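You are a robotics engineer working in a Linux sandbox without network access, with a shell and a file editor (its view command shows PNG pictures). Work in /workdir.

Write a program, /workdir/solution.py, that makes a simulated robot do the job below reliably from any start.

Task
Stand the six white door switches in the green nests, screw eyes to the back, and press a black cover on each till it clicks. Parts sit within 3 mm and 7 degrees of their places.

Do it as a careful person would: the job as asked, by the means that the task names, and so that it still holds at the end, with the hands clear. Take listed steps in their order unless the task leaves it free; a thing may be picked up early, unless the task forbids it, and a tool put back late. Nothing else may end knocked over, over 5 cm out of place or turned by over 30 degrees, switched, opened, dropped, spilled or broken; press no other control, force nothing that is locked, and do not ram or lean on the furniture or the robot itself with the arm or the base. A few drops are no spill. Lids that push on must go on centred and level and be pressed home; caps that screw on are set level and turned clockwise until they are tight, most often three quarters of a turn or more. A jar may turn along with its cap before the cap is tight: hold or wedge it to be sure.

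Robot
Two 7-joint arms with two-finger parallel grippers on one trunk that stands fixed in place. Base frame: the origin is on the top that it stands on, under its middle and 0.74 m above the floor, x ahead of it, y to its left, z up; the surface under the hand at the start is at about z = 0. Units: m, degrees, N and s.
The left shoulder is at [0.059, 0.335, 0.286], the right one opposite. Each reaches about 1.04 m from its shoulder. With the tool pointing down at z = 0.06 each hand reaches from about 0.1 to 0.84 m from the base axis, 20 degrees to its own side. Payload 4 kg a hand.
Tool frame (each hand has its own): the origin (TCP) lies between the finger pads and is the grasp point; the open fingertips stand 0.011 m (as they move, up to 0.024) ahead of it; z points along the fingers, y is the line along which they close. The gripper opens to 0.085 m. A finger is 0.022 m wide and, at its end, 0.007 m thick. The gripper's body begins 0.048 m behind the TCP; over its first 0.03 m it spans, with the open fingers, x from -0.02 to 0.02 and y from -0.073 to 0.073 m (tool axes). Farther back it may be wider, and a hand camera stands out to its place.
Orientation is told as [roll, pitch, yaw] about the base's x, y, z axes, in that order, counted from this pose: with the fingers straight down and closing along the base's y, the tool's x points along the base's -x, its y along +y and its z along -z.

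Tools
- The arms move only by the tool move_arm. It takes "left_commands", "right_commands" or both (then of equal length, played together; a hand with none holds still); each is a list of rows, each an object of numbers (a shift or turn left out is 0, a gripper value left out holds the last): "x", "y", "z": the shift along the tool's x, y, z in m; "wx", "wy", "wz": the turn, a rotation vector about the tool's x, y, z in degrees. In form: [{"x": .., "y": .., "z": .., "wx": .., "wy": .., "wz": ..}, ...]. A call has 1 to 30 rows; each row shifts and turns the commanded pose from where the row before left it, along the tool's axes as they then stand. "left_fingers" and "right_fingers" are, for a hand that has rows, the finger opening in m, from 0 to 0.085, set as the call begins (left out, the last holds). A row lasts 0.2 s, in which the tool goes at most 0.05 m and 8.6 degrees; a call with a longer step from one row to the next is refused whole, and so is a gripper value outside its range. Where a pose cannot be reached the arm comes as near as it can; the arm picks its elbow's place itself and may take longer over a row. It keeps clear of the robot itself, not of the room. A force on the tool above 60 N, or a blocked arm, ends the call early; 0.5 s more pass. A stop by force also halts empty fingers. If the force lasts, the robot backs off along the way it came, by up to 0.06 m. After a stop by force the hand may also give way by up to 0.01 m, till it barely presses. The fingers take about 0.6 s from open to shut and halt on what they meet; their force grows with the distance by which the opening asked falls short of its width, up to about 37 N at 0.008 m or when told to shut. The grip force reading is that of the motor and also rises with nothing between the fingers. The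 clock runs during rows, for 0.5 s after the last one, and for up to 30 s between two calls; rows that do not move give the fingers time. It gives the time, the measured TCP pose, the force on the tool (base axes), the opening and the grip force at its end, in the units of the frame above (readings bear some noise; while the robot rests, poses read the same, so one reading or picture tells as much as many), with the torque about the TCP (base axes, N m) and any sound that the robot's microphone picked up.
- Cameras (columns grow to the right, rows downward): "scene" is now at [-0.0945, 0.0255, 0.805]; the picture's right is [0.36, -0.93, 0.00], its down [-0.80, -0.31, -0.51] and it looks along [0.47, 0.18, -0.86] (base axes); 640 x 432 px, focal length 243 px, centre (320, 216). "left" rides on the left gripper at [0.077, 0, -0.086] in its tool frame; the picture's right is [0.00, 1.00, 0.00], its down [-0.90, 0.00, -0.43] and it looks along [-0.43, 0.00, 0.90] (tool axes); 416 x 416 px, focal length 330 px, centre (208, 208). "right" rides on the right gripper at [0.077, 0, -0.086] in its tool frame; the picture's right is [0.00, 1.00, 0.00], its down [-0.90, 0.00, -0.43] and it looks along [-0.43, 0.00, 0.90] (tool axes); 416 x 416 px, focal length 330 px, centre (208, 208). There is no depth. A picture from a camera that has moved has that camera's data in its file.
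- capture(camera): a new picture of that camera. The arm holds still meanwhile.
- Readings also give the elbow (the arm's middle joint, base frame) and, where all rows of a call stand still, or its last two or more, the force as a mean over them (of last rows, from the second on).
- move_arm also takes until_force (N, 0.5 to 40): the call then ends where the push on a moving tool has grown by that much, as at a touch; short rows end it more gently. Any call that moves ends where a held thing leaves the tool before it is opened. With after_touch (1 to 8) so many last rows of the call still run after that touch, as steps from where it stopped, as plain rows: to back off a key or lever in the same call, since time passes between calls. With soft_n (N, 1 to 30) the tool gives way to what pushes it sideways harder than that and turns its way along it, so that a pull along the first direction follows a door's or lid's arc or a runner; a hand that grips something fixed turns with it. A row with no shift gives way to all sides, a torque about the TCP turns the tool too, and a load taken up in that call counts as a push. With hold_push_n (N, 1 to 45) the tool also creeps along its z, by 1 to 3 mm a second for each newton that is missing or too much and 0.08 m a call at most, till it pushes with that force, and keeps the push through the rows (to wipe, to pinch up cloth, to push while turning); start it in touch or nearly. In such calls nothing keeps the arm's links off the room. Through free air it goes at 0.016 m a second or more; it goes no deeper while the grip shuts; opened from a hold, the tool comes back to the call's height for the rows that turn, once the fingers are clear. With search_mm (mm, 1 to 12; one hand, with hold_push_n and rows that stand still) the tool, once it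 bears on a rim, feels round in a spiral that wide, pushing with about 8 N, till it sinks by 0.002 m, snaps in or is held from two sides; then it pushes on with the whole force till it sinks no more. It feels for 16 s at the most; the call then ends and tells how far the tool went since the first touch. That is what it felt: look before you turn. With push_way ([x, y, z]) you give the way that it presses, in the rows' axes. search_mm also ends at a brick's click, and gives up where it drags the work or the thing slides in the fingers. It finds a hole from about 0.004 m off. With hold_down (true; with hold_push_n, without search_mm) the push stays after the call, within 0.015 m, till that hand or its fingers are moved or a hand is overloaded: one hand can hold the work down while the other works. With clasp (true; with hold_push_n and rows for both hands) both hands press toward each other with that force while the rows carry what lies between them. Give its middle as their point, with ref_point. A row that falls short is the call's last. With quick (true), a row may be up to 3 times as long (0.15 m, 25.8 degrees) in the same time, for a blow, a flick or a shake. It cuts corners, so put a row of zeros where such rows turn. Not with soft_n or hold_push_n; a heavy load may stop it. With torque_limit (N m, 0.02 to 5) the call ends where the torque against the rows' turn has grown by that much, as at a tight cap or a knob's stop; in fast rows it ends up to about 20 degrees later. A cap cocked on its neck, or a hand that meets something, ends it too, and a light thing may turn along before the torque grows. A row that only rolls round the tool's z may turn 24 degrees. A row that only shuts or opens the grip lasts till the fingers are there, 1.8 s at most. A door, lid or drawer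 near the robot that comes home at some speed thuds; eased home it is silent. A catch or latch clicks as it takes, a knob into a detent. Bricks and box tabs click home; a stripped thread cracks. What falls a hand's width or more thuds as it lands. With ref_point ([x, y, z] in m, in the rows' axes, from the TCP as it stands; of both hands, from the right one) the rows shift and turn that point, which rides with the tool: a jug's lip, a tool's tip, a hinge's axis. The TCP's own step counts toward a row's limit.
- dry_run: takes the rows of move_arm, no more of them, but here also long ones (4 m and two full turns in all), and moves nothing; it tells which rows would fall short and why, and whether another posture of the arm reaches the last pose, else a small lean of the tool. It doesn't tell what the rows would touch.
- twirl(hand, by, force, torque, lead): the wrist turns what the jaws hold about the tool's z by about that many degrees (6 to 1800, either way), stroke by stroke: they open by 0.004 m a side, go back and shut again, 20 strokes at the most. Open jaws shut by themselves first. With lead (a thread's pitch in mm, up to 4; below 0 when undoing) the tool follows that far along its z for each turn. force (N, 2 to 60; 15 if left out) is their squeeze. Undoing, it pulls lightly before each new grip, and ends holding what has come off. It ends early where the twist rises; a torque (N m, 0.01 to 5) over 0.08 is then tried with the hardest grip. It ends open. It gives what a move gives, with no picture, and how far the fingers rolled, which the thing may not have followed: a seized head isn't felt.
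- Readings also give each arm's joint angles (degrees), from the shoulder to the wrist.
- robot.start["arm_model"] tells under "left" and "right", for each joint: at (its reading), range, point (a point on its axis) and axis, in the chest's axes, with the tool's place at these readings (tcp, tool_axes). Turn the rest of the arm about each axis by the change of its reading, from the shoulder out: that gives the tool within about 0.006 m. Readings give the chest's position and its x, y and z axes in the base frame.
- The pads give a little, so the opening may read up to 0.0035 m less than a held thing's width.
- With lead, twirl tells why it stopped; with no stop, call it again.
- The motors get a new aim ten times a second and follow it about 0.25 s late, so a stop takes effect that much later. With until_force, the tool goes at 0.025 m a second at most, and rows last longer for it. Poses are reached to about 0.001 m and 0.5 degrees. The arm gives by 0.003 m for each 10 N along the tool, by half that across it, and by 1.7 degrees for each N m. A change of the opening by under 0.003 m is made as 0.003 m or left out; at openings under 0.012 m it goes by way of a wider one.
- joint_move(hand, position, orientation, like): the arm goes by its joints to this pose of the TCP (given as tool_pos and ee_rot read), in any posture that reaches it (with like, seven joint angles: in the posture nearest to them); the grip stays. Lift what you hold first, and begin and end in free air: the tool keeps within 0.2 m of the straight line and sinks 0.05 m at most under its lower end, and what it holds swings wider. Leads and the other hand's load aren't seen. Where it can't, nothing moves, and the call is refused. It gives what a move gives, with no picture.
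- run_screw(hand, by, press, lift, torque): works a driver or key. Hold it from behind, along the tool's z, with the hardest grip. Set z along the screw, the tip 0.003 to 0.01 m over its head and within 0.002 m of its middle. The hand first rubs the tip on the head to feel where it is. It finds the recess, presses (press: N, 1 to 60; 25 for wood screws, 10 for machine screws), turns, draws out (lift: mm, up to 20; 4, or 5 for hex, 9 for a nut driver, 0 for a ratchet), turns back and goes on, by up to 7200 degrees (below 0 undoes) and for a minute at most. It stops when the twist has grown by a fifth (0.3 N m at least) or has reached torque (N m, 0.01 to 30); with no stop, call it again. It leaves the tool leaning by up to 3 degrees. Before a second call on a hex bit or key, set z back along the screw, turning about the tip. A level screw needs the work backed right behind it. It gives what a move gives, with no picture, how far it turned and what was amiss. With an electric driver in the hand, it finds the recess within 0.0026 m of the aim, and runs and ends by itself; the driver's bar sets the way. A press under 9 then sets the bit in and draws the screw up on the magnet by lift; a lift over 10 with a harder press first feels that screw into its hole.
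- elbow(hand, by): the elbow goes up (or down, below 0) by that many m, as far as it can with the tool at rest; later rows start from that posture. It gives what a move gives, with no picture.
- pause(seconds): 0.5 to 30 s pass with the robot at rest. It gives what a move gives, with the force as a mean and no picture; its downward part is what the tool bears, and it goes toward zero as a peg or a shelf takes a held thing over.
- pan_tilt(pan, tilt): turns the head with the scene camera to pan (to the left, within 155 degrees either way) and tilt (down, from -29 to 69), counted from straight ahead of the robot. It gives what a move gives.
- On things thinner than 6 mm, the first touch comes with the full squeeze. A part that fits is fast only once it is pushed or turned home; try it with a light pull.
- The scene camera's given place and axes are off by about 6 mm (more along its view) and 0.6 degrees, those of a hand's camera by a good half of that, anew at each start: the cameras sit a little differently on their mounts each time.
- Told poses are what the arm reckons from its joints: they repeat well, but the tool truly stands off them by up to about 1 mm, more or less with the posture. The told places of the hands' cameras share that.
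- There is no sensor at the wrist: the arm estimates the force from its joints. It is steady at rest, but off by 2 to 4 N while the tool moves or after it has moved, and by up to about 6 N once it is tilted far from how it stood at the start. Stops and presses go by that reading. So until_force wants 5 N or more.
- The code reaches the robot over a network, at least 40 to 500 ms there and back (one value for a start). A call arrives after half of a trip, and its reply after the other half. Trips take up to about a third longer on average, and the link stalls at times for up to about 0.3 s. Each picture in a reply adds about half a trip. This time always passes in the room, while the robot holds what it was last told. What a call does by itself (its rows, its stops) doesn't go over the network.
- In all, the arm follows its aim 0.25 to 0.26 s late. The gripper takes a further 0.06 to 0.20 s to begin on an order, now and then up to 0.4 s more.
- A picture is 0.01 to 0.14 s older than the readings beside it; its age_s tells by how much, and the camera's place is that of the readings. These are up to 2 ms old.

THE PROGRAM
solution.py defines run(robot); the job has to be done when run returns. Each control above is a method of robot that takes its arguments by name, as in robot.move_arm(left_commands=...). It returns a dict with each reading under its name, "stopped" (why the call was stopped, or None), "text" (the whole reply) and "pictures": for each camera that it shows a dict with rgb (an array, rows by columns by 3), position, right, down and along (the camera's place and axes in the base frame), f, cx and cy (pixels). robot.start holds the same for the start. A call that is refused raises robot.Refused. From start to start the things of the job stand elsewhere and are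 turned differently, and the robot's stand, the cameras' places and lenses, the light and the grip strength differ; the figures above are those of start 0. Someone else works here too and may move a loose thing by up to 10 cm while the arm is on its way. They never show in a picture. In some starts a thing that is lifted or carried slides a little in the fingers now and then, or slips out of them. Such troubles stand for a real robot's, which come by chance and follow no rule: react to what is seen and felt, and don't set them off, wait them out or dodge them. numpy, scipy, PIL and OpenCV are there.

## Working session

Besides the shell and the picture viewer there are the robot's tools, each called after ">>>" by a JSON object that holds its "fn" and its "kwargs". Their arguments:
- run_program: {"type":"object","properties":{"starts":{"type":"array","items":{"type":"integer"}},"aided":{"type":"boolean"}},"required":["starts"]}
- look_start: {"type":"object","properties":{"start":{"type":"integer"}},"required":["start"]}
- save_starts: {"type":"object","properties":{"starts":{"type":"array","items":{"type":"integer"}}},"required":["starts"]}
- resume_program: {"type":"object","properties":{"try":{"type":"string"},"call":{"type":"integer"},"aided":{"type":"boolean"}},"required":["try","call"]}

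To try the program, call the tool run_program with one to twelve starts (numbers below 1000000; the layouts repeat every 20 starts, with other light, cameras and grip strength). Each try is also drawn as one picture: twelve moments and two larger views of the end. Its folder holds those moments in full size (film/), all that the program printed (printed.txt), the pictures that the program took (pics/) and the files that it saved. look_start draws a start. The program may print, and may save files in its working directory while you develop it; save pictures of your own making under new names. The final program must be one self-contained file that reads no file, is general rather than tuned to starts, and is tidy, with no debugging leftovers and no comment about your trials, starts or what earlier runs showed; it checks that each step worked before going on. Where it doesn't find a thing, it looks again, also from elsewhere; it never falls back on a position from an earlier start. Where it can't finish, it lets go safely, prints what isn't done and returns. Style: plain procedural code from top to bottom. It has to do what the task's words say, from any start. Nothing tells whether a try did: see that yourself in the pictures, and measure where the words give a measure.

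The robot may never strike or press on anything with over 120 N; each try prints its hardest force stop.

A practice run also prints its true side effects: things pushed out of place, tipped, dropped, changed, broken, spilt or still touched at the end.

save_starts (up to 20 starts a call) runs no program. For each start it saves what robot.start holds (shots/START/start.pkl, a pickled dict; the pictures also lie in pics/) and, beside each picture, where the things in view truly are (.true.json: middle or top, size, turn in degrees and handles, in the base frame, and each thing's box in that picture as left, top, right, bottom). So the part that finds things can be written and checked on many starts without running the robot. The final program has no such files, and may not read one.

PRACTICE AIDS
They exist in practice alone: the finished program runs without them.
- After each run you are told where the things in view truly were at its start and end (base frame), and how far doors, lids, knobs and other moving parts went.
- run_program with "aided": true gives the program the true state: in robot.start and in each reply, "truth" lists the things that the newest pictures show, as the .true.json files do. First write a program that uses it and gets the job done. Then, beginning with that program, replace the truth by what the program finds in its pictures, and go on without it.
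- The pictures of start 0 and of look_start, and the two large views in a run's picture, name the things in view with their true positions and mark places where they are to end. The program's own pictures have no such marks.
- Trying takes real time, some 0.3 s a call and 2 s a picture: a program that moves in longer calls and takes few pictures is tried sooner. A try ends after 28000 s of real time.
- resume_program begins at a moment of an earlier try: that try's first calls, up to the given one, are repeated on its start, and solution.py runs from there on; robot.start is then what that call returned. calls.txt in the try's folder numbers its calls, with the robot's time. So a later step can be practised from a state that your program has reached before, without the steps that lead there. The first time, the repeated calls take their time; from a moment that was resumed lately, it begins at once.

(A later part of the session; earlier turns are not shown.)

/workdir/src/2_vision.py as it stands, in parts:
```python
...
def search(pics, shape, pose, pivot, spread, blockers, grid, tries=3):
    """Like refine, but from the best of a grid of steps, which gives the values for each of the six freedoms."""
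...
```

```bash
cd /workdir && cat > t_land.py <<'E'
import glob,re,sys,numpy as np
def touches(pats):
  R=[]
  for f in sorted(sum((glob.glob(p+'/log.txt') for p in pats),[])):
    sw={}; cur=None
    for l in open(f):
        g=re.search(r' PLAN (cover|switch) (\w+) nest (\S+) part <(.*?)> tool <(.*?)> .* lean (\d+) (\d+)',l)
        if g:
            hand,nest=g[2],g[3]; k=0; lean=int(g[7])
            p=np.array(g[4].replace('|',' ').split(),float); t=np.array(g[5].replace('|',' ').split(),float)
            flip=abs((t[5]-p[5]+180)%360-180)<90
        g=re.search(r'in hand \[(\S+) \((.*?)\)\] \[(\S+) \((.*?)\)\] ?(\w*)',l)
        if g: ih=(float(g[1]),np.array(g[2].split(),float),float(g[3]),np.array(g[4].split(),float),g[5])
        g=re.search(r'in nest (\w+) (\d) (\S+) \((.*)\)',l)
        if g and g[1]=='switch': sw[g[2]]=np.array(g[4].split(),float)
        if g and g[1]=='cover' and cur: cur['after']=np.array(g[4].split(),float)
        g=re.search(r' touch \((.*)\) \[(.*)\] (\S+) ?(.*)',l)
        if g:
            cur=dict(run=f[5:-8],call=int(l.split()[0]),hand=hand,nest=nest,k=k,ih=ih,sw=sw.get(nest,np.zeros(6)),flip=flip,lean=lean,t=np.array(g[1].split(),float),click='click' in g[4],after=np.zeros(6),end=None); R.append(cur); k+=1
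        g=re.search(r' pressed \((.*)\) \[(.*)\] ?(.*)',l)
        if g: cur['end']=np.array(g[1].split(),float); cur['snap']='snap' in g[3]; cur['anyclick']='click' in g[3]
  return R
if __name__=='__main__':
  R=touches(sys.argv[1:]); np.set_printoptions(precision=2,suppress=True,linewidth=170)
  print(len(R),'touches',sum(r['anyclick'] for r in R),'click',sum(not r['snap'] for r in R),'no snap')
  for h in ('left','right'):
    for fl in (False,True):
      for c in (False,True):
        Q=[r for r in R if r['hand']==h and r['flip']==fl and r['anyclick']==c and r['k']==0]
        if Q: print(h,'flip',fl,'click',c,len(Q),'sw',np.mean([r['sw'] for r in Q],0)[[0,1,5]],'|swy|',np.mean([abs(r['sw'][1]) for r in Q]).round(2),'ih',np.mean([r['ih'][1] for r in Q],0)[:3],'end',np.mean([r['end'] for r in Q],0),'after',np.mean([r['after'] for r in Q],0)[:2])
  for r in R:
      if r['anyclick']: print(r['run'],r['call'],r['hand'],r['nest'],int(r['flip']),r['lean'],'sw',r['sw'][[0,1,4,5]],'t',r['t'],'end',r['end'],'after',r['after'][:2],r['snap'])
E
python3 t_land.py 'runs/014*' 'runs/015*' 'runs/016*' 'runs/017*' 'runs/018*' 'runs/025*' | cut -c1-190
```

```text
122 touches 60 click 9 no snap
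left flip False click False 9 sw [0.33 0.17 0.24] |swy| 0.38 ih [-0.01  0.04 -0.06] end [ 0.42 -0.64 -0.54] after [0.19 0.32]
left flip False click True 15 sw [0.34 0.09 0.05] |swy| 0.47 ih [-0.15  0.03 -0.29] end [ 0.71  0.71 -0.41] after [-0.18  0.15]
left flip True click True 4 sw [ 0.38 -0.24 -0.26] |swy| 0.27 ih [-0.28  0.03 -0.35] end [-0.5 -0.4  0.1] after [-0.2  -0.16]
right flip False click False 47 sw [0.39 0.22 0.07] |swy| 0.38 ih [-0.07  0.01 -0.26] end [ 0.51  0.39 -0.33] after [-0.11 -0.01]
right flip False click True 36 sw [ 0.51  0.04 -0.09] |swy| 0.46 ih [-0.14  0.01 -0.33] end [0.14 0.15 0.68] after [0.03 0.01]
right flip True click False 1 sw [ 1.18  0.29 -0.14] |swy| 0.29 ih [-0.2 -0.1  0. ] end [ 0.2  0.7 -0.8] after [-0.92 -0.42]
right flip True click True 3 sw [ 0.57 -0.11 -0.1 ] |swy| 0.58 ih [-0.23 -0.03 -0.1 ] end [-0.03 -0.37 -0.37] after [-0.71  0.14]
016_start142 170 left 1 0 0 sw [-0.25 -0.17 -0.9   0.08] t [0.5 0.  1.1] end [-0.4  1.7 -0.1] after [-0.46  0.36] True
016_start142 191 left 0 1 0 sw [ 0.2  -0.52 -0.74 -0.25] t [ 0.5 -0.1  3.3] end [-1.5 -1.  -0. ] after [-0.33 -0.6 ] True
016_start142 211 left 2 0 0 sw [ 0.09  0.54 -1.17 -0.17] t [ 0.1 -0.4  5.7] end [-3.   0.8  0.6] after [-0.91  0.51] True
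016_start142 236 right 3 1 0 sw [ 0.88 -0.6  -2.19 -0.24] t [0.3 0.3 3. ] end [ 1.2 -1.7 -0.6] after [-0.35 -0.65] True
016_start142 257 right 4 0 0 sw [ 0.8   0.7  -1.64  0.03] t [-0.   0.6  4. ] end [0.5 0.8 0.2] after [-0.46 -0.65] True
016_start142 300 right 5 0 0 sw [ 0.29  0.26 -1.7   0.  ] t [0.4 0.6 3.7] end [-0.4 -1.6  1.5] after [0. 0.] False
016_start144 170 left 0 1 10 sw [ 0.56 -0.43 -0.66  0.01] t [0.2 0.5 4.3] end [ 0.5 -0.3  1.6] after [0. 0.] False
016_start144 180 left 0 1 10 sw [ 0.56 -0.43 -0.66  0.01] t [ 0.1 -0.4  4.6] end [-0.8 -1.2  0.4] after [-0.23  0.09] True
016_start144 201 left 1 0 0 sw [ 0.41  0.68 -1.17  0.07] t [-0.2 -0.2  3.2] end [2.  0.8 0.1] after [ 0.34 -0.23] True
016_start144 227 right 2 0 0 sw [ 0.05 -0.58  0.1  -0.44] t [0.3 0.8 2.8] end [-0.6 -1.4 -0.8] after [-0.77 -0.04] True
016_start144 315 right 5 0 0 sw [ 0.86  0.66 -1.62  0.12] t [0.2 0.6 2.9] end [-0.1 -0.5 -0.3] after [ 0.76 -0.52] True
016_start146 174 left 0 0 0 sw [ 0.12 -0.36 -0.79  0.3 ] t [-0.3  0.3  3.5] end [1.9 1.7 0.1] after [-1.26 -0.03] True
016_start146 197 left 1 0 0 sw [ 0.24  0.57 -0.78  0.09] t [ 0.5 -0.2  4.3] end [ 1.5 -1.  -0.1] after [-1.23 -0.53] True
016_start146 222 right 2 0 0 sw [ 0.39  0.41 -0.97  0.11] t [-0.1  0.6  6. ] end [-1.9  0.4  1.3] after [-0.28  0.52] True
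016_start146 263 right 3 0 0 sw [ 1.1   0.65 -0.8   0.16] t [0.4 0.4 3.6] end [ 0.9 -1.2  0.1] after [-0.63 -0.33] True
016_start146 385 right 5 0 0 sw [ 0.15  0.59 -1.01  0.11] t [-0.2  0.5  6.7] end [-0.8 -1.1  2.8] after [0.15 0.68] True
017_start150 232 right 2 0 0 sw [ 0.4  -0.51 -0.3   0.42] t [0.  0.1 2.3] end [-0.4 -0.5 -1. ] after [0.65 0.54] True
017_start150 276 right 4 0 0 sw [ 0.99  0.72 -1.24  0.02] t [0.1 0.3 3.6] end [ 0.2  0.1 -0. ] after [-0.03  0.42] True
017_start151 175 left 0 0 0 sw [ 0.54  0.67 -1.69 -0.31] t [ 0.  -0.2  2.4] end [ 0.4 -0.4 -0.8] after [-0.11 -0.51] True
017_start151 196 left 1 0 0 sw [ 0.29 -0.5  -0.4   0.3 ] t [0.8 0.  2.6] end [ 2.4  3.2 -0.8] after [0.98 0.49] True
017_start151 220 left 2 0 10 sw [ 0.7  -0.4  -1.62  0.16] t [-0.4  0.5  2.8] end [ 1.   1.4 -0.6] after [ 0.06 -0.42] True
017_start151 247 right 3 0 0 sw [ 0.32 -0.54 -1.94  0.06] t [0.6 0.5 3.4] end [-1.8 -0.7 -0.1] after [-0.66 -0.87] True
017_start153 178 left 0 0 0 sw [ 0.64  0.64 -1.77 -0.17] t [-0.2  0.5  2.3] end [ 0.6  2.  -1.3] after [-0.49  0.43] True
017_start153 202 left 1 0 0 sw [ 0.13 -0.51  0.17  0.29] t [0.4 0.2 2.9] end [-0.7  0.2 -1.4] after [-0.35  0.41] True
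017_start153 227 left 2 0 0 sw [ 0.51  0.41 -1.48  0.35] t [-0.1 -0.   2.6] end [-0.8 -0.7 -1.2] after [-0.24 -0.16] True
017_start153 321 right 5 0 0 sw [-0.01 -0.46 -2.08 -0.19] t [-0.3  0.5  4.6] end [ 1.   0.4 -0.2] after [-0.11 -0.02] True
017_start155 194 right 1 0 0 sw [ 0.09 -0.42 -0.8   0.15] t [0.3 0.9 3.1] end [-1.2 -0.3 -1.7] after [-0.26 -0.7 ] True
017_start155 239 right 3 0 0 sw [ 0.62 -0.4  -1.49  0.08] t [0.2 0.3 3.1] end [ 1.8  1.5 -0.4] after [-0.49 -0.26] True
017_start155 260 right 4 0 0 sw [ 0.71 -0.26 -1.23  0.11] t [ 0.2 -0.1  3.4] end [-2.2 -0.6 -0.6] after [-0.16 -0.54] True
017_start157 180 left 0 0 0 sw [-0.68  0.31 -0.37  0.14] t [-0.3  0.5  2.7] end [ 2.2 -0.8 -1. ] after [0.52 0.46] True
017_start157 207 right 1 0 0 sw [-0.12 -0.56 -1.1  -0.23] t [0.8 0.1 1. ] end [ 1.4  1.4 -0.2] after [-0.2  -0.69] True
017_start157 234 right 2 0 0 sw [ 0.06 -0.08 -0.58 -0.42] t [ 0.7 -0.   1.3] end [ 0.5  1.  -0.3] after [ 0.61 -0.69] True
017_start157 257 right 3 0 0 sw [ 0.24 -0.41 -1.35  0.22] t [0.3 0.3 3.1] end [-0.1  0.3 -0. ] after [0.39 0.3 ] True
017_start157 278 right 4 0 0 sw [ 1.01 -0.44 -1.45 -0.02] t [-0.4 -0.1  0.8] end [ 0.4  0.8 -0.6] after [-0.08  0.14] True
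017_start157 323 right 5 0 0 sw [ 0.22 -0.41 -1.64 -0.46] t [0.4 0.6 4.1] end [ 0.5  0.1 -0.1] after [0.92 0.53] True
017_start158 176 left 0 0 0 sw [ 1.31 -0.5  -2.16  0.22] t [0.4 0.1 2.7] end [1.7 1.3 0.4] after [0.1  0.39] True
017_start158 291 right 4 1 10 sw [ 0.05 -0.43  0.71  0.18] t [0.4 0.8 3.4] end [-0.4  0.3  0.2] after [-0.74  0.61] True
017_start158 312 right 5 0 0 sw [ 1.01  0.42 -1.15  0.08] t [-0.1  0.6  4.1] end [ 1.9 -0.1 -0.4] after [ 0.53 -0.41] True
018_start161 247 right 2 0 0 sw [ 0.72  0.22 -1.22 -0.83] t [-0.3  0.2  1. ] end [ 0.7  0.7 -0.6] after [-0.   -0.88] True
018_start161 455 right 3 0 10 sw [ 0.34  0.18 -1.69 -0.17] t [0.2 0.1 3.4] end [ 0.5  0.7 -0.6] after [-0.21  0.49] True
018_start164 171 left 0 1 10 sw [ 0.72 -0.07 -1.56 -0.41] t [-0.1  0.1  3.1] end [-0.7 -0.1 -0.3] after [-0.35 -0.04] True
018_start164 392 right 3 0 0 sw [ 0.91  0.27 -2.02  0.36] t [-0.5  1.1 16.6] end [-0.5  1.1 16.6] after [0. 0.] False
018_start164 453 right 4 0 0 sw [ 1.14  0.38 -1.77 -0.06] t [0.2 0.6 3.1] end [ 0.3  0.4 -0.2] after [0.04 0.29] True
018_start167 185 right 0 0 0 sw [ 0.62  0.29 -2.   -0.  ] t [0.6 1.1 4.7] end [0.3 0.3 0. ] after [0.2  0.39] True
018_start167 357 right 3 0 0 sw [ 0.79  0.06 -2.45 -0.03] t [0.1 0.1 2.9] end [ 1.  -0.6 -0.6] after [0.36 0.54] True
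018_start172 176 left 0 0 0 sw [ 0.22 -0.44 -1.85  0.13] t [ 0.4 -0.1  1.7] end [ 0.6 -0.2 -0.2] after [0.26 0.65] True
018_start172 374 right 4 0 0 sw [ 1.37  0.56 -1.8  -1.77] t [-1.9  0.7 14.3] end [-1.9  0.7 14.3] after [0. 0.] False
018_start172 381 right 4 0 0 sw [ 1.37  0.56 -1.8  -1.77] t [ 0.5 -0.6  1.3] end [ 0.6  0.6 -0.2] after [ 0.07 -0.73] True
025_start215 164 right 0 0 0 sw [ 0.46  0.57 -0.56 -0.32] t [0.1 0.1 2.9] end [ 0.5  0.1 -1.2] after [-0.48  0.7 ] True
025_start215 184 right 1 0 0 sw [-0.07 -0.51 -0.64  0.2 ] t [-0.1  0.9  2.9] end [-0.2  0.6 -1.1] after [-0.11 -0.63] True
025_start215 248 right 4 0 0 sw [ 0.62  0.55 -1.36 -0.14] t [ 0.  -0.1  3.4] end [ 1.1  1.1 -0.6] after [0.5  0.56] True
025_start223 190 right 0 0 0 sw [-0.16 -0.67 -0.83 -0.37] t [0.7 0.9 3. ] end [ 1.1 -0.2 -0.5] after [ 0.65 -0.01] True
025_start223 233 right 2 0 0 sw [ 0.1  -0.52 -0.86 -0.19] t [0.6 0.2 2.8] end [ 0.7 -0.9 -0.3] after [ 0.68 -0.48] True
025_start223 340 right 5 0 0 sw [ 0.21  0.63 -0.89 -0.06] t [0.3 0.2 3.1] end [ 0.4  0.4 -0.2] after [-0.43  0.57] True
025_start224 162 left 0 1 10 sw [ 0.05  0.07 -0.41 -0.37] t [-0.1 -0.4  1.3] end [-0.3 -0.2 -0.9] after [-0.11 -0.01] True
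025_start226 310 right 5 0 0 sw [ 0.49  0.03 -1.02  0.31] t [-0.1  0.9  3.4] end [0.1 0.8 0.1] after [0.64 0.5 ] True
025_start227 218 right 2 0 10 sw [ 0.57 -0.73 -0.7   0.22] t [ 0.5 -0.2  1.4] end [ 0.8  0.6 -0.1] after [-0.3   0.21] True
025_start228 193 left 2 0 0 sw [ 0.86  0.35 -1.52 -0.7 ] t [-0.2 -0.4  3.5] end [1.2 0.6 0.2] after [0.15 0.37] True
025_start228 220 right 0 1 0 sw [ 0.79  0.7  -0.78 -0.23] t [0.2 0.1 3.3] end [-0.9  0.3 -0.7] after [-1.04  0.47] True
025_start228 336 right 5 0 0 sw [ 0.93  0.75 -2.47 -0.24] t [-0.1  0.6  5.5] end [0.4 0.9 0.3] after [-0.38  0.63] True
```

```bash
cd /workdir && python3 - <<'E'
from t_land import *
R=[r for r in touches(['runs/014*','runs/015*','runs/018*','runs/025*','runs/017_start150']) if r['k']==0 and r['t'][2]<8]
np.set_printoptions(precision=2,suppress=True,linewidth=170)
print(len(R),sum(r['anyclick'] for r in R))
from scipy.stats import mannwhitneyu
c=np.array([r['anyclick'] for r in R]); t=np.array([r['t'] for r in R]); sw=np.array([r['sw'] for r in R]); ih=np.array([r['ih'][1] for r in R])
def auc(v): return round(mannwhitneyu(v[c],v[~c]).statistic/c.sum()/(~c).sum(),2)
for n,v in dict(tx=t[:,0],ty=t[:,1],swx=sw[:,0],swy=sw[:,1],aswy=abs(sw[:,1]),dy=abs(t[:,1]-sw[:,1]),dx=abs(t[:,0]-sw[:,0]),pitch=sw[:,4],ihx=ih[:,0],ihy=ih[:,1],lean=np.array([r['lean'] for r in R]),flip=np.array([r['flip'] for r in R])*1.).items(): print(n,auc(v),v[c].mean().round(2),v[~c].mean().round(2))
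for h in ('left','right'):
  for fl in (0,1):
    m=np.array([r['hand']==h and r['flip']==fl for r in R])
    print(h,fl,m.sum(),c[m].sum(),'swy<0:',(m&(sw[:,1]<0)).sum(),c[m&(sw[:,1]<0)].sum(),'swy>0:',(m&(sw[:,1]>0)).sum(),c[m&(sw[:,1]>0)].sum(),'t',t[m].mean(0))
E
```

```text
64 21
tx 0.56 0.14 0.06
ty 0.6 0.25 0.09
swx 0.64 0.51 0.33
swy 0.48 0.1 0.15
aswy 0.63 0.43 0.33
dy 0.57 0.54 0.43
dx 0.58 0.53 0.42
pitch 0.49 -1.24 -1.22
ihx 0.4 -0.16 -0.06
ihy 0.52 0.02 0.01
lean 0.55 1.9 0.93
flip 0.57 0.14 0.0
left 0 10 2 swy<0: 5 1 swy>0: 5 1 t [0.29 0.07 1.69]
left 1 2 2 swy<0: 1 1 swy>0: 1 1 t [-0.1  -0.15  2.2 ]
right 0 51 16 swy<0: 17 5 swy>0: 33 11 t [0.05 0.17 1.91]
right 1 1 1 swy<0: 0 0 swy>0: 1 1 t [0.2 0.1 3.3]
```

```bash
cd /workdir && for d in runs/025_*; do echo "== $d"; grep -E "DELIVERY|LOST|UNFOLD|NO PLAN|NOT SEATED|ADOPTED|FAILED|not there|STRAY|SLID|park failed|no view|nest None|gone|dry run|thud" $d/log.txt | cut -c1-210; done; grep -h " level " runs/025_*/log.txt | awk '{v=$7+200*$8; print int(v)}' | sort -n | awk '$1>40&&$1<220' | tr '\n' ' '
```

```text
== runs/025_start215
257  611/ 79 PLAN cover right nest None part <426.0 97.6 0.0|0.0 0.0 -87.6> tool <426.0 97.6 22.8|180.0 0.0 -177.6> to <198.5 130.7 2.0|0.0 0.0 0.0> 50 65 lean 0 0
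== runs/025_start223
 39  138/ 32   in hand [0.5 (0.8 0 0.5 -0.1 -0.2 0.2)] [0.71 (1.4 0 2.1 -0.1 2.7 0.1)] SLID
 40  141/ 32 DELIVERY FAILED
285  597/ 87 PLAN cover right nest None part <171.4 294.7 0.0|0.0 0.0 90.3> tool <171.4 294.7 22.8|180.0 0.0 0.3> to <148.0 80.0 2.0|0.0 0.0 0.0> 50 65 lean 0 0
306  635/ 90 PLAN cover right nest None part <173.5 296.0 0.0|0.0 0.0 89.6> tool <173.5 296.0 22.8|180.0 0.0 -0.4> to <148.0 80.0 2.0|0.0 0.0 0.0> 50 65 lean 0 0
== runs/025_start224
258  588/ 76   in hand [0.64 (0 0 -0.3 0.1 -0.1 0)] [0.75 (1 0.1 -2.1 -0.1 0.5 0)] SLID
277  628/ 81 PLAN cover left nest None part <119.0 422.2 0.0|0.0 0.0 103.7> tool <115.9 434.8 28.2|180.0 -30.0 -76.3> to <198.2 229.9 2.0|0.0 0.0 0.0> 22.4 37 lean 30 30
== runs/025_start226
276  679/ 78 PLAN cover left nest None part <152.6 354.7 0.0|0.0 0.0 57.0> tool <162.4 369.8 27.1|-180.0 -42.0 -123.0> to <198.3 180.6 2.0|0.0 0.0 0.0> 22.4 37 lean 42 42
== runs/025_start227
270  607/ 80 PLAN cover right nest None part <172.5 173.4 0.0|0.0 0.0 -109.2> tool <172.5 173.4 22.8|180.0 0.0 -19.2> to <148.1 79.9 2.0|0.0 0.0 0.0> 50 65 lean 0 0
== runs/025_start228
251  589/ 75 PLAN cover left nest None part <148.5 494.1 0.0|0.0 0.0 36.9> tool <143.5 490.3 28.2|-180.0 -15.0 -143.1> to <198.3 140.4 2.0|0.0 0.0 0.0> 22.4 37 lean 15 15
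299  691/ 82 PLAN cover left nest None part <128.6 405.4 0.0|0.0 0.0 14.5> tool <141.1 408.6 28.2|-180.0 -30.0 -165.5> to <198.1 230.4 2.0|0.0 0.0 0.0> 22.4 37 lean 30 30
45 
```

```bash
cd /workdir && awk '$1>=28 && $1<=62' runs/025_start223/log.txt | cut -c1-220; echo ......; awk '$1>=283 && $1<=322' runs/025_start223/log.txt | cut -c1-220
```

```text
 31  118/ 28   see switch 0.79 [0.83 [0.69 0.99 0.0] 0.3] <337.3 -57.4 3.1|-0.0 43.0 -19.9>
 31  122/ 31   unknown switch 0.0 [0.89 -0.0] <336.2 -128.0 3.1|0.0 43.0 6.6>
 31  122/ 31   see switch 0.76 [0.74 [0.64 1.0 0.0] -0.0] <256.8 -57.3 3.1|-0.0 43.0 -19.6>
 31  122/ 31   see switch 0.77 [0.72 [0.64 1.0 0.0] 0.1] <255.8 -125.2 3.1|0.0 43.0 -4.4>
 34  129/ 31   grip 17.5 41.6 err (0 -0.5 0.2)
 39  138/ 32   in hand [0.5 (0.8 0 0.5 -0.1 -0.2 0.2)] [0.71 (1.4 0 2.1 -0.1 2.7 0.1)] SLID
 39  139/ 32   refit fixture 0.87 <266.6 79.6 0.3|0.0 -0.0 -0.1>
 40  141/ 32 DELIVERY FAILED
 43  149/ 32     move left 12 {'until_force': 8} <362.0 -65.6 37.6|180.0 -28.0 160.5> err (-0.5 0.4 5.3) 0.2 F [-0.3 1.5 1.1] w 17.5 stopped in row 12 (left hand): the force on the tool changed by as much as was asked; t
 49  156/ 33   refit fixture 0.9 <267.2 79.9 0.3|0.0 -0.1 -0.1>
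 52  161/ 34   see switch 0.86 [0.86 [0.72 1.0 0.0] 0.1] <176.2 -126.5 3.1|-0.0 43.0 0.5>
 52  162/ 34   see switch 0.78 [0.78 [0.79 1.0 0.0] 0.2] <336.9 -128.4 3.1|0.0 43.0 6.7>
 52  162/ 34   see switch 0.76 [0.75 [0.73 1.0 0.0] -0.1] <257.6 -57.8 3.1|-0.0 43.0 -20.0>
 52  162/ 34   see switch 0.77 [0.79 [0.73 1.0 0.0] 0.1] <256.5 -125.7 3.1|-0.0 43.0 -4.4>
 52  163/ 35   see switch 0.67 [0.76 [0.76 1.0 0.0] -0.0] <335.5 -55.9 3.1|-0.0 43.0 -19.5>
 53  165/ 35 PLAN switch left nest 0 part <335.5 -55.9 3.1|-0.0 43.0 -19.5> tool <360.0 -64.6 39.6|180.0 -28.0 160.5> to <304.7 133.8 10.4|0.0 -0.1 -0.1> 17.6 33 lean 28 15
 57  170/ 35   see switch 0.76 [0.73 [0.65 1.0 0.0] 0.2] <257.0 -57.7 3.1|0.0 43.0 -19.6>
 57  170/ 35   see switch 0.67 [0.81 [0.65 0.99 0.0] 0.2] <335.2 -55.9 3.1|-0.0 43.0 -19.8>
 57  171/ 37   see switch 0.77 [0.73 [0.64 1.0 0.0] -0.0] <255.8 -125.8 3.1|0.0 43.0 -4.4>
 60  176/ 37   grip 17.5 41.8 err (-0.3 0.4 0.4)
......
284  594/ 86   refit fixture 0.81 <266.0 79.7 1.0|-0.1 0.2 -0.1>
284  594/ 86   in nest cover 4 0.75 (-0.41 0.27 0.28 0.88 0.25 -0.65)
284  594/ 86   level 4 0.0 43 -0.45 1408
285  597/ 87 PLAN cover right nest None part <171.4 294.7 0.0|0.0 0.0 90.3> tool <171.4 294.7 22.8|180.0 0.0 0.3> to <148.0 80.0 2.0|0.0 0.0 0.0> 50 65 lean 0 0
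289  605/ 87   see cover 0.8 [0.8 [0.66 1.0 0.0] -0.3] <171.9 293.8 0.0|0.0 0.0 90.4>
292  610/ 87   grip 50.1 41.7 err (0.1 0 -0)
293  611/ 87     move right 3 {} <171.9 293.8 67.8|180.0 0.0 0.4> err (0.1 0 1.4) 0.3 F [0.4 -1.8 0.0] w 17.5 stopped in row 3 (right hand): the held thing left the tool; the commanded pose is now the measured one 
296  619/ 87     move right 12 {'until_force': 8} <148.0 80.0 22.8|180.0 0.0 -90.0> err (-0.2 0 1.2) 0.2 F [0.1 -2.1 1.4] w 0.0 stopped in row 12 (right hand): the force on the tool changed by as much as was asked; the c
305  633/ 89   see cover 0.74 [0.77 [0.85 0.99 0.0] -0.0] <173.5 296.0 0.0|0.0 0.0 89.6>
306  635/ 90 PLAN cover right nest None part <173.5 296.0 0.0|0.0 0.0 89.6> tool <173.5 296.0 22.8|180.0 0.0 -0.4> to <148.0 80.0 2.0|0.0 0.0 0.0> 50 65 lean 0 0
310  640/ 90   see cover 0.74 [0.81 [0.68 1.0 0.0] -0.2] <172.8 293.9 0.0|0.0 0.0 90.5>
313  646/ 90   grip 50.1 42.3 err (-0.7 0.2 -0.3)
```

>>> {"fn": "run_program", "kwargs": {"starts": [229,230,231,232,233,234,235,236,237,238,239,245], "aided": false}}

```text
start 229: the program ran to its end; ended at 521 s after 303 calls; force stops 0; side effects: none; picture: runs/026_start229/film.png
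truly, at the start (base frame, m): white door switch middle [0.242, -0.061, 0.008], turned 13.0 degrees; white door switch middle [0.242, -0.126, 0.008], turned 1.0 degrees; white door switch middle [0.322, -0.063, 0.008], turned -20.0 degrees; white door switch middle [0.322, -0.126, 0.008], turned -4.0 degrees; white door switch middle [0.402, -0.063, 0.008], turned -20.0 degrees; white door switch middle [0.402, -0.126, 0.008], turned 7.0 degrees; black switch cover middle [0.217, 0.011, 0.008], turned 68.0 degrees; black switch cover middle [0.297, 0.261, 0.008], turned 0.0 degrees; black switch cover middle [0.137, 0.029, 0.008], turned 120.0 degrees; black switch cover middle [0.166, 0.158, 0.008], turned -64.0 degrees; black switch cover middle [0.126, 0.253, 0.008], turned -43.0 degrees; black switch cover middle [0.212, 0.09, 0.008], turned 175.0 degrees; sixth switch plunger middle [0.406, -0.125, 0.031], slid to 0.0 (shut 0.0, open 0.008); leaflet middle [0.565, 0.036, 0.133], turned -86.0 degrees; fifth switch plunger middle [0.405, -0.064, 0.031], slid to 0.0 (shut 0.0, open 0.008); fourth switch plunger middle [0.326, -0.126, 0.031], slid to 0.0 (shut 0.0, open 0.008)
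truly, at the end (base frame, m): white door switch middle [0.289, 0.027, 0.024], turned 1.0 degrees; white door switch middle [0.362, 0.027, 0.024], turned 0.0 degrees; white door switch middle [0.288, 0.081, 0.024], turned 0.0 degrees; white door switch middle [0.363, 0.135, 0.024], turned 0.0 degrees; white door switch middle [0.363, 0.079, 0.024], turned 0.0 degrees; black switch cover middle [0.289, 0.027, 0.041], turned 1.0 degrees; black switch cover middle [0.363, 0.135, 0.041], turned 0.0 degrees; black switch cover middle [0.288, 0.081, 0.041], turned 0.0 degrees; black switch cover middle [0.362, 0.027, 0.041], turned 1.0 degrees; black switch cover middle [0.363, 0.079, 0.041], turned -1.0 degrees; black switch cover middle [0.288, 0.135, 0.041], turned 0.0 degrees; leaflet middle [0.537, -0.43, 0.133], turned -90.0 degrees; leaflet middle [0.467, 0.71, 0.133], turned -90.0 degrees; yellow slider middle [0.388, -0.29, 0.008], turned -100.0 degrees; white terminal base middle [0.333, -0.315, 0.014], turned -82.0 degrees; black plunger middle [0.263, -0.333, 0.035], turned -90.0 degrees
truly, parts that move: sixth switch plunger slides from 0 (shut) to 8 (open) mm: 0 at the start, 0 to 0 on the way, 0 at the end; fifth switch plunger slides from 0 (shut) to 8 (open) mm: 0 at the start, 0 to 7.3 on the way, 0 at the end; fourth switch plunger slides from 0 (shut) to 8 (open) mm: 0 at the start, 0 to 0 on the way, 0 at the end; fourth cover tip slides from 0 (shut) to 4 (open) mm: 0 at the start, 0 to 0 on the way, 0 at the end; sixth cover tip slides from 0 (shut) to 4 (open) mm: 0 at the start, 0 to 0 on the way, 0 at the end; fifth cover tip slides from 0 (shut) to 4 (open) mm: 0 at the start, 0 to 0 on the way, 0 at the end; first switch plunger slides from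 0 (shut) to 8 (open) mm: 0 at the start, 0 to 0 on the way, 0 at the end; first cover tip slides from 0 (shut) to 4 (open) mm: 0 at the start, 0 to 0 on the way, 0 at the end
Every nest has its switch.
Every nest has its cover.

start 230: the program ran to its end; ended at 504 s after 318 calls; force stops 0; side effects: none; picture: runs/026_start230/film.png
truly, at the start (base frame, m): white door switch middle [0.192, -0.061, 0.008], turned 13.0 degrees; white door switch middle [0.192, -0.126, 0.008], turned 1.0 degrees; white door switch middle [0.272, -0.063, 0.008], turned -20.0 degrees; white door switch middle [0.272, -0.126, 0.008], turned -4.0 degrees; white door switch middle [0.352, -0.063, 0.008], turned -20.0 degrees; white door switch middle [0.352, -0.126, 0.008], turned 7.0 degrees; black switch cover middle [0.014, 0.16, 0.008], turned -26.0 degrees; black switch cover middle [0.152, 0.179, 0.008], turned -99.0 degrees; black switch cover middle [0.273, 0.303, 0.008], turned 5.0 degrees; black switch cover middle [0.422, 0.336, 0.008], turned -94.0 degrees; black switch cover middle [0.238, 0.225, 0.008], turned 115.0 degrees; black switch cover middle [0.105, 0.08, 0.008], turned -55.0 degrees; fifth switch plunger middle [0.355, -0.064, 0.031], slid to 0.0 (shut 0.0, open 0.008); leaflet middle [0.539, 0.068, 0.133], turned -100.0 degrees; sixth switch plunger middle [0.356, -0.125, 0.031], slid to 0.0 (shut 0.0, open 0.008); third switch plunger middle [0.275, -0.064, 0.031], slid to 0.0 (shut 0.0, open 0.008)
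truly, at the end (base frame, m): white door switch middle [0.238, 0.08, 0.024], turned 0.0 degrees; white door switch middle [0.239, 0.134, 0.024], turned 0.0 degrees; white door switch middle [0.313, 0.135, 0.024], turned 0.0 degrees; white door switch middle [0.238, 0.026, 0.024], turned 0.0 degrees; white door switch middle [0.312, 0.081, 0.024], turned 0.0 degrees; white door switch middle [0.313, 0.027, 0.024], turned 1.0 degrees; black switch cover middle [0.238, 0.026, 0.041], turned 0.0 degrees; black switch cover middle [0.239, 0.134, 0.041], turned 0.0 degrees; black switch cover middle [0.312, 0.081, 0.041], turned 0.0 degrees; black switch cover middle [0.313, 0.135, 0.041], turned -1.0 degrees; black switch cover middle [0.313, 0.027, 0.041], turned 1.0 degrees; black switch cover middle [0.238, 0.08, 0.041], turned 0.0 degrees; leaflet middle [0.487, -0.43, 0.133], turned -90.0 degrees; leaflet middle [0.416, 0.71, 0.133], turned -90.0 degrees; yellow slider middle [0.338, -0.29, 0.008], turned -100.0 degrees; white terminal base middle [0.283, -0.315, 0.014], turned -82.0 degrees
truly, parts that move: fifth switch plunger slides from 0 (shut) to 8 (open) mm: 0 at the start, 0 to 7.6 on the way, 0 at the end; sixth switch plunger slides from 0 (shut) to 8 (open) mm: 0 at the start, 0 to 0 on the way, 0 at the end; third switch plunger slides from 0 (shut) to 8 (open) mm: 0 at the start, 0 to 0 on the way, 0 at the end; fourth cover tip slides from 0 (shut) to 4 (open) mm: 0 at the start, 0 to 0 on the way, 0 at the end; third cover tip slides from 0 (shut) to 4 (open) mm: 0 at the start, 0 to 0 on the way, 0 at the end; second cover tip slides from 0 (shut) to 4 (open) mm: 0 at the start, 0 to 0 on the way, 0 at the end; fifth cover tip slides from 0 (shut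) to 4 (open) mm: 0 at the start, 0 to 0 on the way, 0 at the end; sixth cover tip slides from 0 (shut) to 4 (open) mm: 0 at the start, 0 to 0 on the way, 0 at the end
Every nest has its switch.
Every nest has its cover.

start 231: the program ran to its end; ended at 593 s after 317 calls; force stops 0; side effects: none; picture: runs/026_start231/film.png
truly, at the start (base frame, m): white door switch middle [0.242, -0.011, 0.008], turned 13.0 degrees; white door switch middle [0.242, -0.076, 0.008], turned 1.0 degrees; white door switch middle [0.322, -0.013, 0.008], turned -20.0 degrees; white door switch middle [0.322, -0.076, 0.008], turned -4.0 degrees; white door switch middle [0.402, -0.013, 0.008], turned -20.0 degrees; white door switch middle [0.402, -0.076, 0.008], turned 7.0 degrees; black switch cover middle [0.38, 0.391, 0.008], turned -171.0 degrees; black switch cover middle [0.366, 0.278, 0.008], turned -1.0 degrees; black switch cover middle [0.536, 0.383, 0.008], turned -130.0 degrees; black switch cover middle [0.276, 0.283, 0.008], turned 171.0 degrees; black switch cover middle [0.288, 0.396, 0.008], turned 157.0 degrees; black switch cover middle [0.215, 0.106, 0.008], turned 111.0 degrees; fifth switch plunger middle [0.405, -0.014, 0.031], slid to 0.0 (shut 0.0, open 0.008); third switch plunger middle [0.325, -0.014, 0.031], slid to 0.0 (shut 0.0, open 0.008); sixth switch plunger middle [0.406, -0.075, 0.031], slid to 0.0 (shut 0.0, open 0.008); fourth switch plunger middle [0.326, -0.076, 0.031], slid to 0.0 (shut 0.0, open 0.008)
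truly, at the end (base frame, m): white door switch middle [0.288, 0.076, 0.024], turned -1.0 degrees; white door switch middle [0.289, 0.131, 0.024], turned 1.0 degrees; white door switch middle [0.362, 0.184, 0.024], turned 0.0 degrees; white door switch middle [0.363, 0.13, 0.024], turned 0.0 degrees; white door switch middle [0.362, 0.076, 0.024], turned 0.0 degrees; black switch cover middle [0.363, 0.13, 0.041], turned 0.0 degrees; black switch cover middle [0.288, 0.185, 0.041], turned 0.0 degrees; black switch cover middle [0.362, 0.184, 0.041], turned 0.0 degrees; black switch cover middle [0.288, 0.131, 0.041], turned 0.0 degrees; black switch cover middle [0.362, 0.076, 0.041], turned 0.0 degrees; black switch cover middle [0.288, 0.076, 0.041], turned 0.0 degrees; leaflet middle [0.537, -0.38, 0.133], turned -90.0 degrees; leaflet middle [0.466, 0.76, 0.133], turned -90.0 degrees; yellow slider middle [0.388, -0.24, 0.008], turned -100.0 degrees; white terminal base middle [0.333, -0.265, 0.014], turned -82.0 degrees; black plunger middle [0.263, -0.283, 0.035], turned -90.0 degrees
truly, parts that move: fifth switch plunger slides from 0 (shut) to 8 (open) mm: 0 at the start, 0 to 7.6 on the way, 0 at the end; third switch plunger slides from 0 (shut) to 8 (open) mm: 0 at the start, 0 to 0 on the way, 0 at the end; sixth switch plunger slides from 0 (shut) to 8 (open) mm: 0 at the start, 0 to 0 on the way, 0 at the end; fourth switch plunger slides from 0 (shut) to 8 (open) mm: 0 at the start, 0 to 0 on the way, 0 at the end; third cover tip slides from 0 (shut) to 4 (open) mm: 0 at the start, 0 to 0 on the way, 0 at the end; first cover tip slides from 0 (shut) to 4 (open) mm: 0 at the start, 0 to 0 on the way, 0 at the end; fifth cover tip slides from 0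 (shut) to 4 (open) mm: 0 at the start, 0 to 0 on the way, 0 at the end; sixth cover tip slides from 0 (shut) to 4 (open) mm: 0 at the start, 0 to 0 on the way, 0 at the end
Every nest has its switch.
Every nest has its cover.

start 232: the program ran to its end; ended at 517 s after 319 calls; force stops 0; side effects: none; picture: runs/026_start232/film.png
truly, at the start (base frame, m): white door switch middle [0.192, -0.061, 0.008], turned 13.0 degrees; white door switch middle [0.192, -0.126, 0.008], turned 1.0 degrees; white door switch middle [0.272, -0.063, 0.008], turned -20.0 degrees; white door switch middle [0.272, -0.126, 0.008], turned -4.0 degrees; white door switch middle [0.352, -0.063, 0.008], turned -20.0 degrees; white door switch middle [0.352, -0.126, 0.008], turned 7.0 degrees; black switch cover middle [0.086, 0.202, 0.008], turned 8.0 degrees; black switch cover middle [0.345, 0.343, 0.008], turned 38.0 degrees; black switch cover middle [0.204, 0.303, 0.008], turned 0.0 degrees; black switch cover middle [0.475, 0.308, 0.008], turned -56.0 degrees; black switch cover middle [0.127, 0.124, 0.008], turned 61.0 degrees; black switch cover middle [0.308, 0.195, 0.008], turned 105.0 degrees; leaflet middle [0.508, 0.044, 0.133], turned -87.0 degrees; fifth switch plunger middle [0.355, -0.064, 0.031], slid to 0.0 (shut 0.0, open 0.008); sixth switch plunger middle [0.356, -0.125, 0.031], slid to 0.0 (shut 0.0, open 0.008); third switch plunger middle [0.275, -0.064, 0.031], slid to 0.0 (shut 0.0, open 0.008)
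truly, at the end (base frame, m): white door switch middle [0.238, 0.08, 0.024], turned 0.0 degrees; white door switch middle [0.238, 0.134, 0.024], turned 0.0 degrees; white door switch middle [0.313, 0.134, 0.024], turned 0.0 degrees; white door switch middle [0.239, 0.026, 0.024], turned 0.0 degrees; white door switch middle [0.312, 0.08, 0.024], turned 0.0 degrees; white door switch middle [0.313, 0.026, 0.024], turned 0.0 degrees; black switch cover middle [0.238, 0.08, 0.041], turned 0.0 degrees; black switch cover middle [0.312, 0.08, 0.041], turned 0.0 degrees; black switch cover middle [0.313, 0.026, 0.041], turned 0.0 degrees; black switch cover middle [0.313, 0.134, 0.041], turned 0.0 degrees; black switch cover middle [0.239, 0.026, 0.041], turned 0.0 degrees; black switch cover middle [0.238, 0.134, 0.041], turned 0.0 degrees; leaflet middle [0.487, -0.43, 0.133], turned -90.0 degrees; leaflet middle [0.416, 0.71, 0.133], turned -90.0 degrees; yellow slider middle [0.338, -0.29, 0.008], turned -100.0 degrees; white terminal base middle [0.283, -0.315, 0.014], turned -82.0 degrees
truly, parts that move: fifth switch plunger slides from 0 (shut) to 8 (open) mm: 0 at the start, 0 to 0 on the way, 0 at the end; sixth switch plunger slides from 0 (shut) to 8 (open) mm: 0 at the start, 0 to 6.9 on the way, 0 at the end; third switch plunger slides from 0 (shut) to 8 (open) mm: 0 at the start, 0 to 0 on the way, 0 at the end; second cover tip slides from 0 (shut) to 4 (open) mm: 0 at the start, 0 to 0 on the way, 0 at the end; fourth cover tip slides from 0 (shut) to 4 (open) mm: 0 at the start, 0 to 0 on the way, 0 at the end; sixth cover tip slides from 0 (shut) to 4 (open) mm: 0 at the start, 0 to 0 on the way, 0 at the end; third cover tip slides from 0 (shut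) to 4 (open) mm: 0 at the start, 0 to 0 on the way, 0 at the end; first cover tip slides from 0 (shut) to 4 (open) mm: 0 at the start, 0 to 0 on the way, 0 at the end
Every nest has its switch.
Every nest has its cover.

start 233: the program ran to its end; ended at 535 s after 321 calls; force stops 0; side effects: none; picture: runs/026_start233/film.png
truly, at the start (base frame, m): white door switch middle [0.242, -0.011, 0.008], turned 13.0 degrees; white door switch middle [0.242, -0.076, 0.008], turned 1.0 degrees; white door switch middle [0.322, -0.013, 0.008], turned -20.0 degrees; white door switch middle [0.322, -0.076, 0.008], turned -4.0 degrees; white door switch middle [0.402, -0.013, 0.008], turned -20.0 degrees; white door switch middle [0.402, -0.076, 0.008], turned 7.0 degrees; black switch cover middle [0.204, 0.113, 0.008], turned 19.0 degrees; black switch cover middle [0.347, 0.267, 0.008], turned -67.0 degrees; black switch cover middle [0.188, 0.294, 0.008], turned 157.0 degrees; black switch cover middle [0.32, 0.336, 0.008], turned -161.0 degrees; black switch cover middle [0.432, 0.329, 0.008], turned 148.0 degrees; black switch cover middle [0.408, 0.225, 0.008], turned 101.0 degrees; sixth switch plunger middle [0.406, -0.075, 0.031], slid to 0.0 (shut 0.0, open 0.008); fifth switch plunger middle [0.405, -0.014, 0.031], slid to 0.0 (shut 0.0, open 0.008); leaflet middle [0.599, 0.109, 0.133], turned -96.0 degrees; yellow slider middle [0.388, -0.24, 0.008], turned -100.0 degrees
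truly, at the end (base frame, m): white door switch middle [0.289, 0.077, 0.024], turned 1.0 degrees; white door switch middle [0.288, 0.13, 0.024], turned 0.0 degrees; white door switch middle [0.363, 0.184, 0.024], turned 0.0 degrees; white door switch middle [0.362, 0.13, 0.024], turned 0.0 degrees; white door switch middle [0.363, 0.075, 0.024], turned -1.0 degrees; black switch cover middle [0.288, 0.13, 0.041], turned 0.0 degrees; black switch cover middle [0.363, 0.075, 0.041], turned -2.0 degrees; black switch cover middle [0.288, 0.185, 0.041], turned 1.0 degrees; black switch cover middle [0.362, 0.13, 0.041], turned 0.0 degrees; black switch cover middle [0.363, 0.184, 0.041], turned 0.0 degrees; black switch cover middle [0.289, 0.077, 0.041], turned 1.0 degrees; leaflet middle [0.537, -0.38, 0.133], turned -90.0 degrees; leaflet middle [0.467, 0.76, 0.133], turned -90.0 degrees; yellow slider middle [0.388, -0.24, 0.008], turned -100.0 degrees; white terminal base middle [0.333, -0.265, 0.014], turned -82.0 degrees; black plunger middle [0.263, -0.283, 0.035], turned -90.0 degrees
truly, parts that move: sixth switch plunger slides from 0 (shut) to 8 (open) mm: 0 at the start, 0 to 0 on the way, 0 at the end; fifth switch plunger slides from 0 (shut) to 8 (open) mm: 0 at the start, 0 to 0 on the way, 0 at the end; fifth cover tip slides from 0 (shut) to 4 (open) mm: 0 at the start, 0 to 0 on the way, 0 at the end; fourth cover tip slides from 0 (shut) to 4 (open) mm: 0 at the start, 0 to 0 on the way, 0 at the end; second cover tip slides from 0 (shut) to 4 (open) mm: 0 at the start, 0 to 0 on the way, 0 at the end; sixth cover tip slides from 0 (shut) to 4 (open) mm: 0 at the start, 0 to 0 on the way, 0 at the end; first cover tip slides from 0 (shut) to 4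 (open) mm: 0 at the start, 0 to 0 on the way, 0 at the end; second switch plunger slides from 0 (shut) to 8 (open) mm: 0 at the start, 0 to 0 on the way, 0 at the end
Every nest has its switch.
Every nest has its cover.

start 234: the program ran to its end; ended at 523 s after 374 calls; force stops 0; side effects: none; picture: runs/026_start234/film.png
truly, at the start (base frame, m): white door switch middle [0.242, -0.061, 0.008], turned 13.0 degrees; white door switch middle [0.242, -0.126, 0.008], turned 1.0 degrees; white door switch middle [0.322, -0.063, 0.008], turned -20.0 degrees; white door switch middle [0.322, -0.126, 0.008], turned -4.0 degrees; white door switch middle [0.402, -0.063, 0.008], turned -20.0 degrees; white door switch middle [0.402, -0.126, 0.008], turned 7.0 degrees; black switch cover middle [0.318, 0.255, 0.008], turned 121.0 degrees; black switch cover middle [0.185, 0.182, 0.008], turned -37.0 degrees; black switch cover middle [0.418, 0.181, 0.008], turned -65.0 degrees; black switch cover middle [0.404, 0.339, 0.008], turned 103.0 degrees; black switch cover middle [0.424, 0.107, 0.008], turned -91.0 degrees; black switch cover middle [0.188, 0.034, 0.008], turned -71.0 degrees; fifth switch plunger middle [0.405, -0.064, 0.031], slid to 0.0 (shut 0.0, open 0.008); third switch plunger middle [0.325, -0.064, 0.031], slid to 0.0 (shut 0.0, open 0.008); sixth switch plunger middle [0.406, -0.125, 0.031], slid to 0.0 (shut 0.0, open 0.008); fourth switch plunger middle [0.326, -0.126, 0.031], slid to 0.0 (shut 0.0, open 0.008)
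truly, at the end (base frame, m): white door switch middle [0.288, 0.026, 0.024], turned 0.0 degrees; white door switch middle [0.289, 0.135, 0.024], turned 0.0 degrees; white door switch middle [0.362, 0.026, 0.024], turned 0.0 degrees; white door switch middle [0.289, 0.08, 0.024], turned 0.0 degrees; white door switch middle [0.363, 0.134, 0.024], turned 0.0 degrees; white door switch middle [0.363, 0.081, 0.024], turned 0.0 degrees; black switch cover middle [0.363, 0.081, 0.041], turned 0.0 degrees; black switch cover middle [0.362, 0.026, 0.041], turned 0.0 degrees; black switch cover middle [0.289, 0.08, 0.041], turned 0.0 degrees; black switch cover middle [0.363, 0.134, 0.041], turned 0.0 degrees; black switch cover middle [0.288, 0.026, 0.041], turned 0.0 degrees; black switch cover middle [0.289, 0.135, 0.041], turned 0.0 degrees; leaflet middle [0.537, -0.43, 0.133], turned -90.0 degrees; leaflet middle [0.466, 0.71, 0.133], turned -90.0 degrees; yellow slider middle [0.388, -0.29, 0.008], turned -100.0 degrees; white terminal base middle [0.333, -0.315, 0.014], turned -82.0 degrees
truly, parts that move: fifth switch plunger slides from 0 (shut) to 8 (open) mm: 0 at the start, 0 to 0 on the way, 0 at the end; third switch plunger slides from 0 (shut) to 8 (open) mm: 0 at the start, 0 to 0 on the way, 0 at the end; sixth switch plunger slides from 0 (shut) to 8 (open) mm: 0 at the start, 0 to 6.4 on the way, 0 at the end; fourth switch plunger slides from 0 (shut) to 8 (open) mm: 0 at the start, 0 to 7.6 on the way, 0 at the end; third cover tip slides from 0 (shut) to 4 (open) mm: 0 at the start, 0 to 0 on the way, 0 at the end; fourth cover tip slides from 0 (shut) to 4 (open) mm: 0 at the start, 0 to 0 on the way, 0 at the end; first cover tip slides from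 0 (shut) to 4 (open) mm: 0 at the start, 0 to 0 on the way, 0 at the end; fifth cover tip slides from 0 (shut) to 4 (open) mm: 0 at the start, 0 to 0 on the way, 0 at the end
Every nest has its switch.
Every nest has its cover.

start 235: the program ran to its end; ended at 547 s after 336 calls; force stops 0; side effects: none; picture: runs/026_start235/film.png
truly, at the start (base frame, m): white door switch middle [0.242, -0.011, 0.008], turned 13.0 degrees; white door switch middle [0.242, -0.076, 0.008], turned 1.0 degrees; white door switch middle [0.322, -0.013, 0.008], turned -20.0 degrees; white door switch middle [0.322, -0.076, 0.008], turned -4.0 degrees; white door switch middle [0.402, -0.013, 0.008], turned -20.0 degrees; white door switch middle [0.402, -0.076, 0.008], turned 7.0 degrees; black switch cover middle [0.13, 0.251, 0.008], turned -178.0 degrees; black switch cover middle [0.271, 0.33, 0.008], turned -9.0 degrees; black switch cover middle [0.166, 0.089, 0.008], turned -120.0 degrees; black switch cover middle [0.427, 0.097, 0.008], turned -87.0 degrees; black switch cover middle [0.225, 0.251, 0.008], turned -157.0 degrees; black switch cover middle [0.164, 0.167, 0.008], turned -9.0 degrees; fifth switch plunger middle [0.405, -0.014, 0.031], slid to 0.0 (shut 0.0, open 0.008); third switch plunger middle [0.325, -0.014, 0.031], slid to 0.0 (shut 0.0, open 0.008); sixth switch plunger middle [0.406, -0.075, 0.031], slid to 0.0 (shut 0.0, open 0.008); fourth switch plunger middle [0.326, -0.076, 0.031], slid to 0.0 (shut 0.0, open 0.008)
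truly, at the end (base frame, m): white door switch middle [0.289, 0.076, 0.024], turned 0.0 degrees; white door switch middle [0.362, 0.185, 0.024], turned 0.0 degrees; white door switch middle [0.363, 0.13, 0.024], turned 0.0 degrees; white door switch middle [0.363, 0.077, 0.024], turned 0.0 degrees; black switch cover middle [0.363, 0.077, 0.041], turned 0.0 degrees; black switch cover middle [0.362, 0.185, 0.041], turned 0.0 degrees; black switch cover middle [0.289, 0.129, 0.041], turned 0.0 degrees; black switch cover middle [0.289, 0.076, 0.041], turned 0.0 degrees; black switch cover middle [0.363, 0.13, 0.041], turned 0.0 degrees; black switch cover middle [0.289, 0.184, 0.041], turned 0.0 degrees; leaflet middle [0.537, -0.38, 0.133], turned -90.0 degrees; leaflet middle [0.466, 0.76, 0.133], turned -90.0 degrees; yellow slider middle [0.388, -0.24, 0.008], turned -100.0 degrees; white terminal base middle [0.333, -0.265, 0.014], turned -82.0 degrees; black plunger middle [0.263, -0.283, 0.035], turned -90.0 degrees; steel spring middle [0.333, -0.205, 0.007], turned -90.0 degrees
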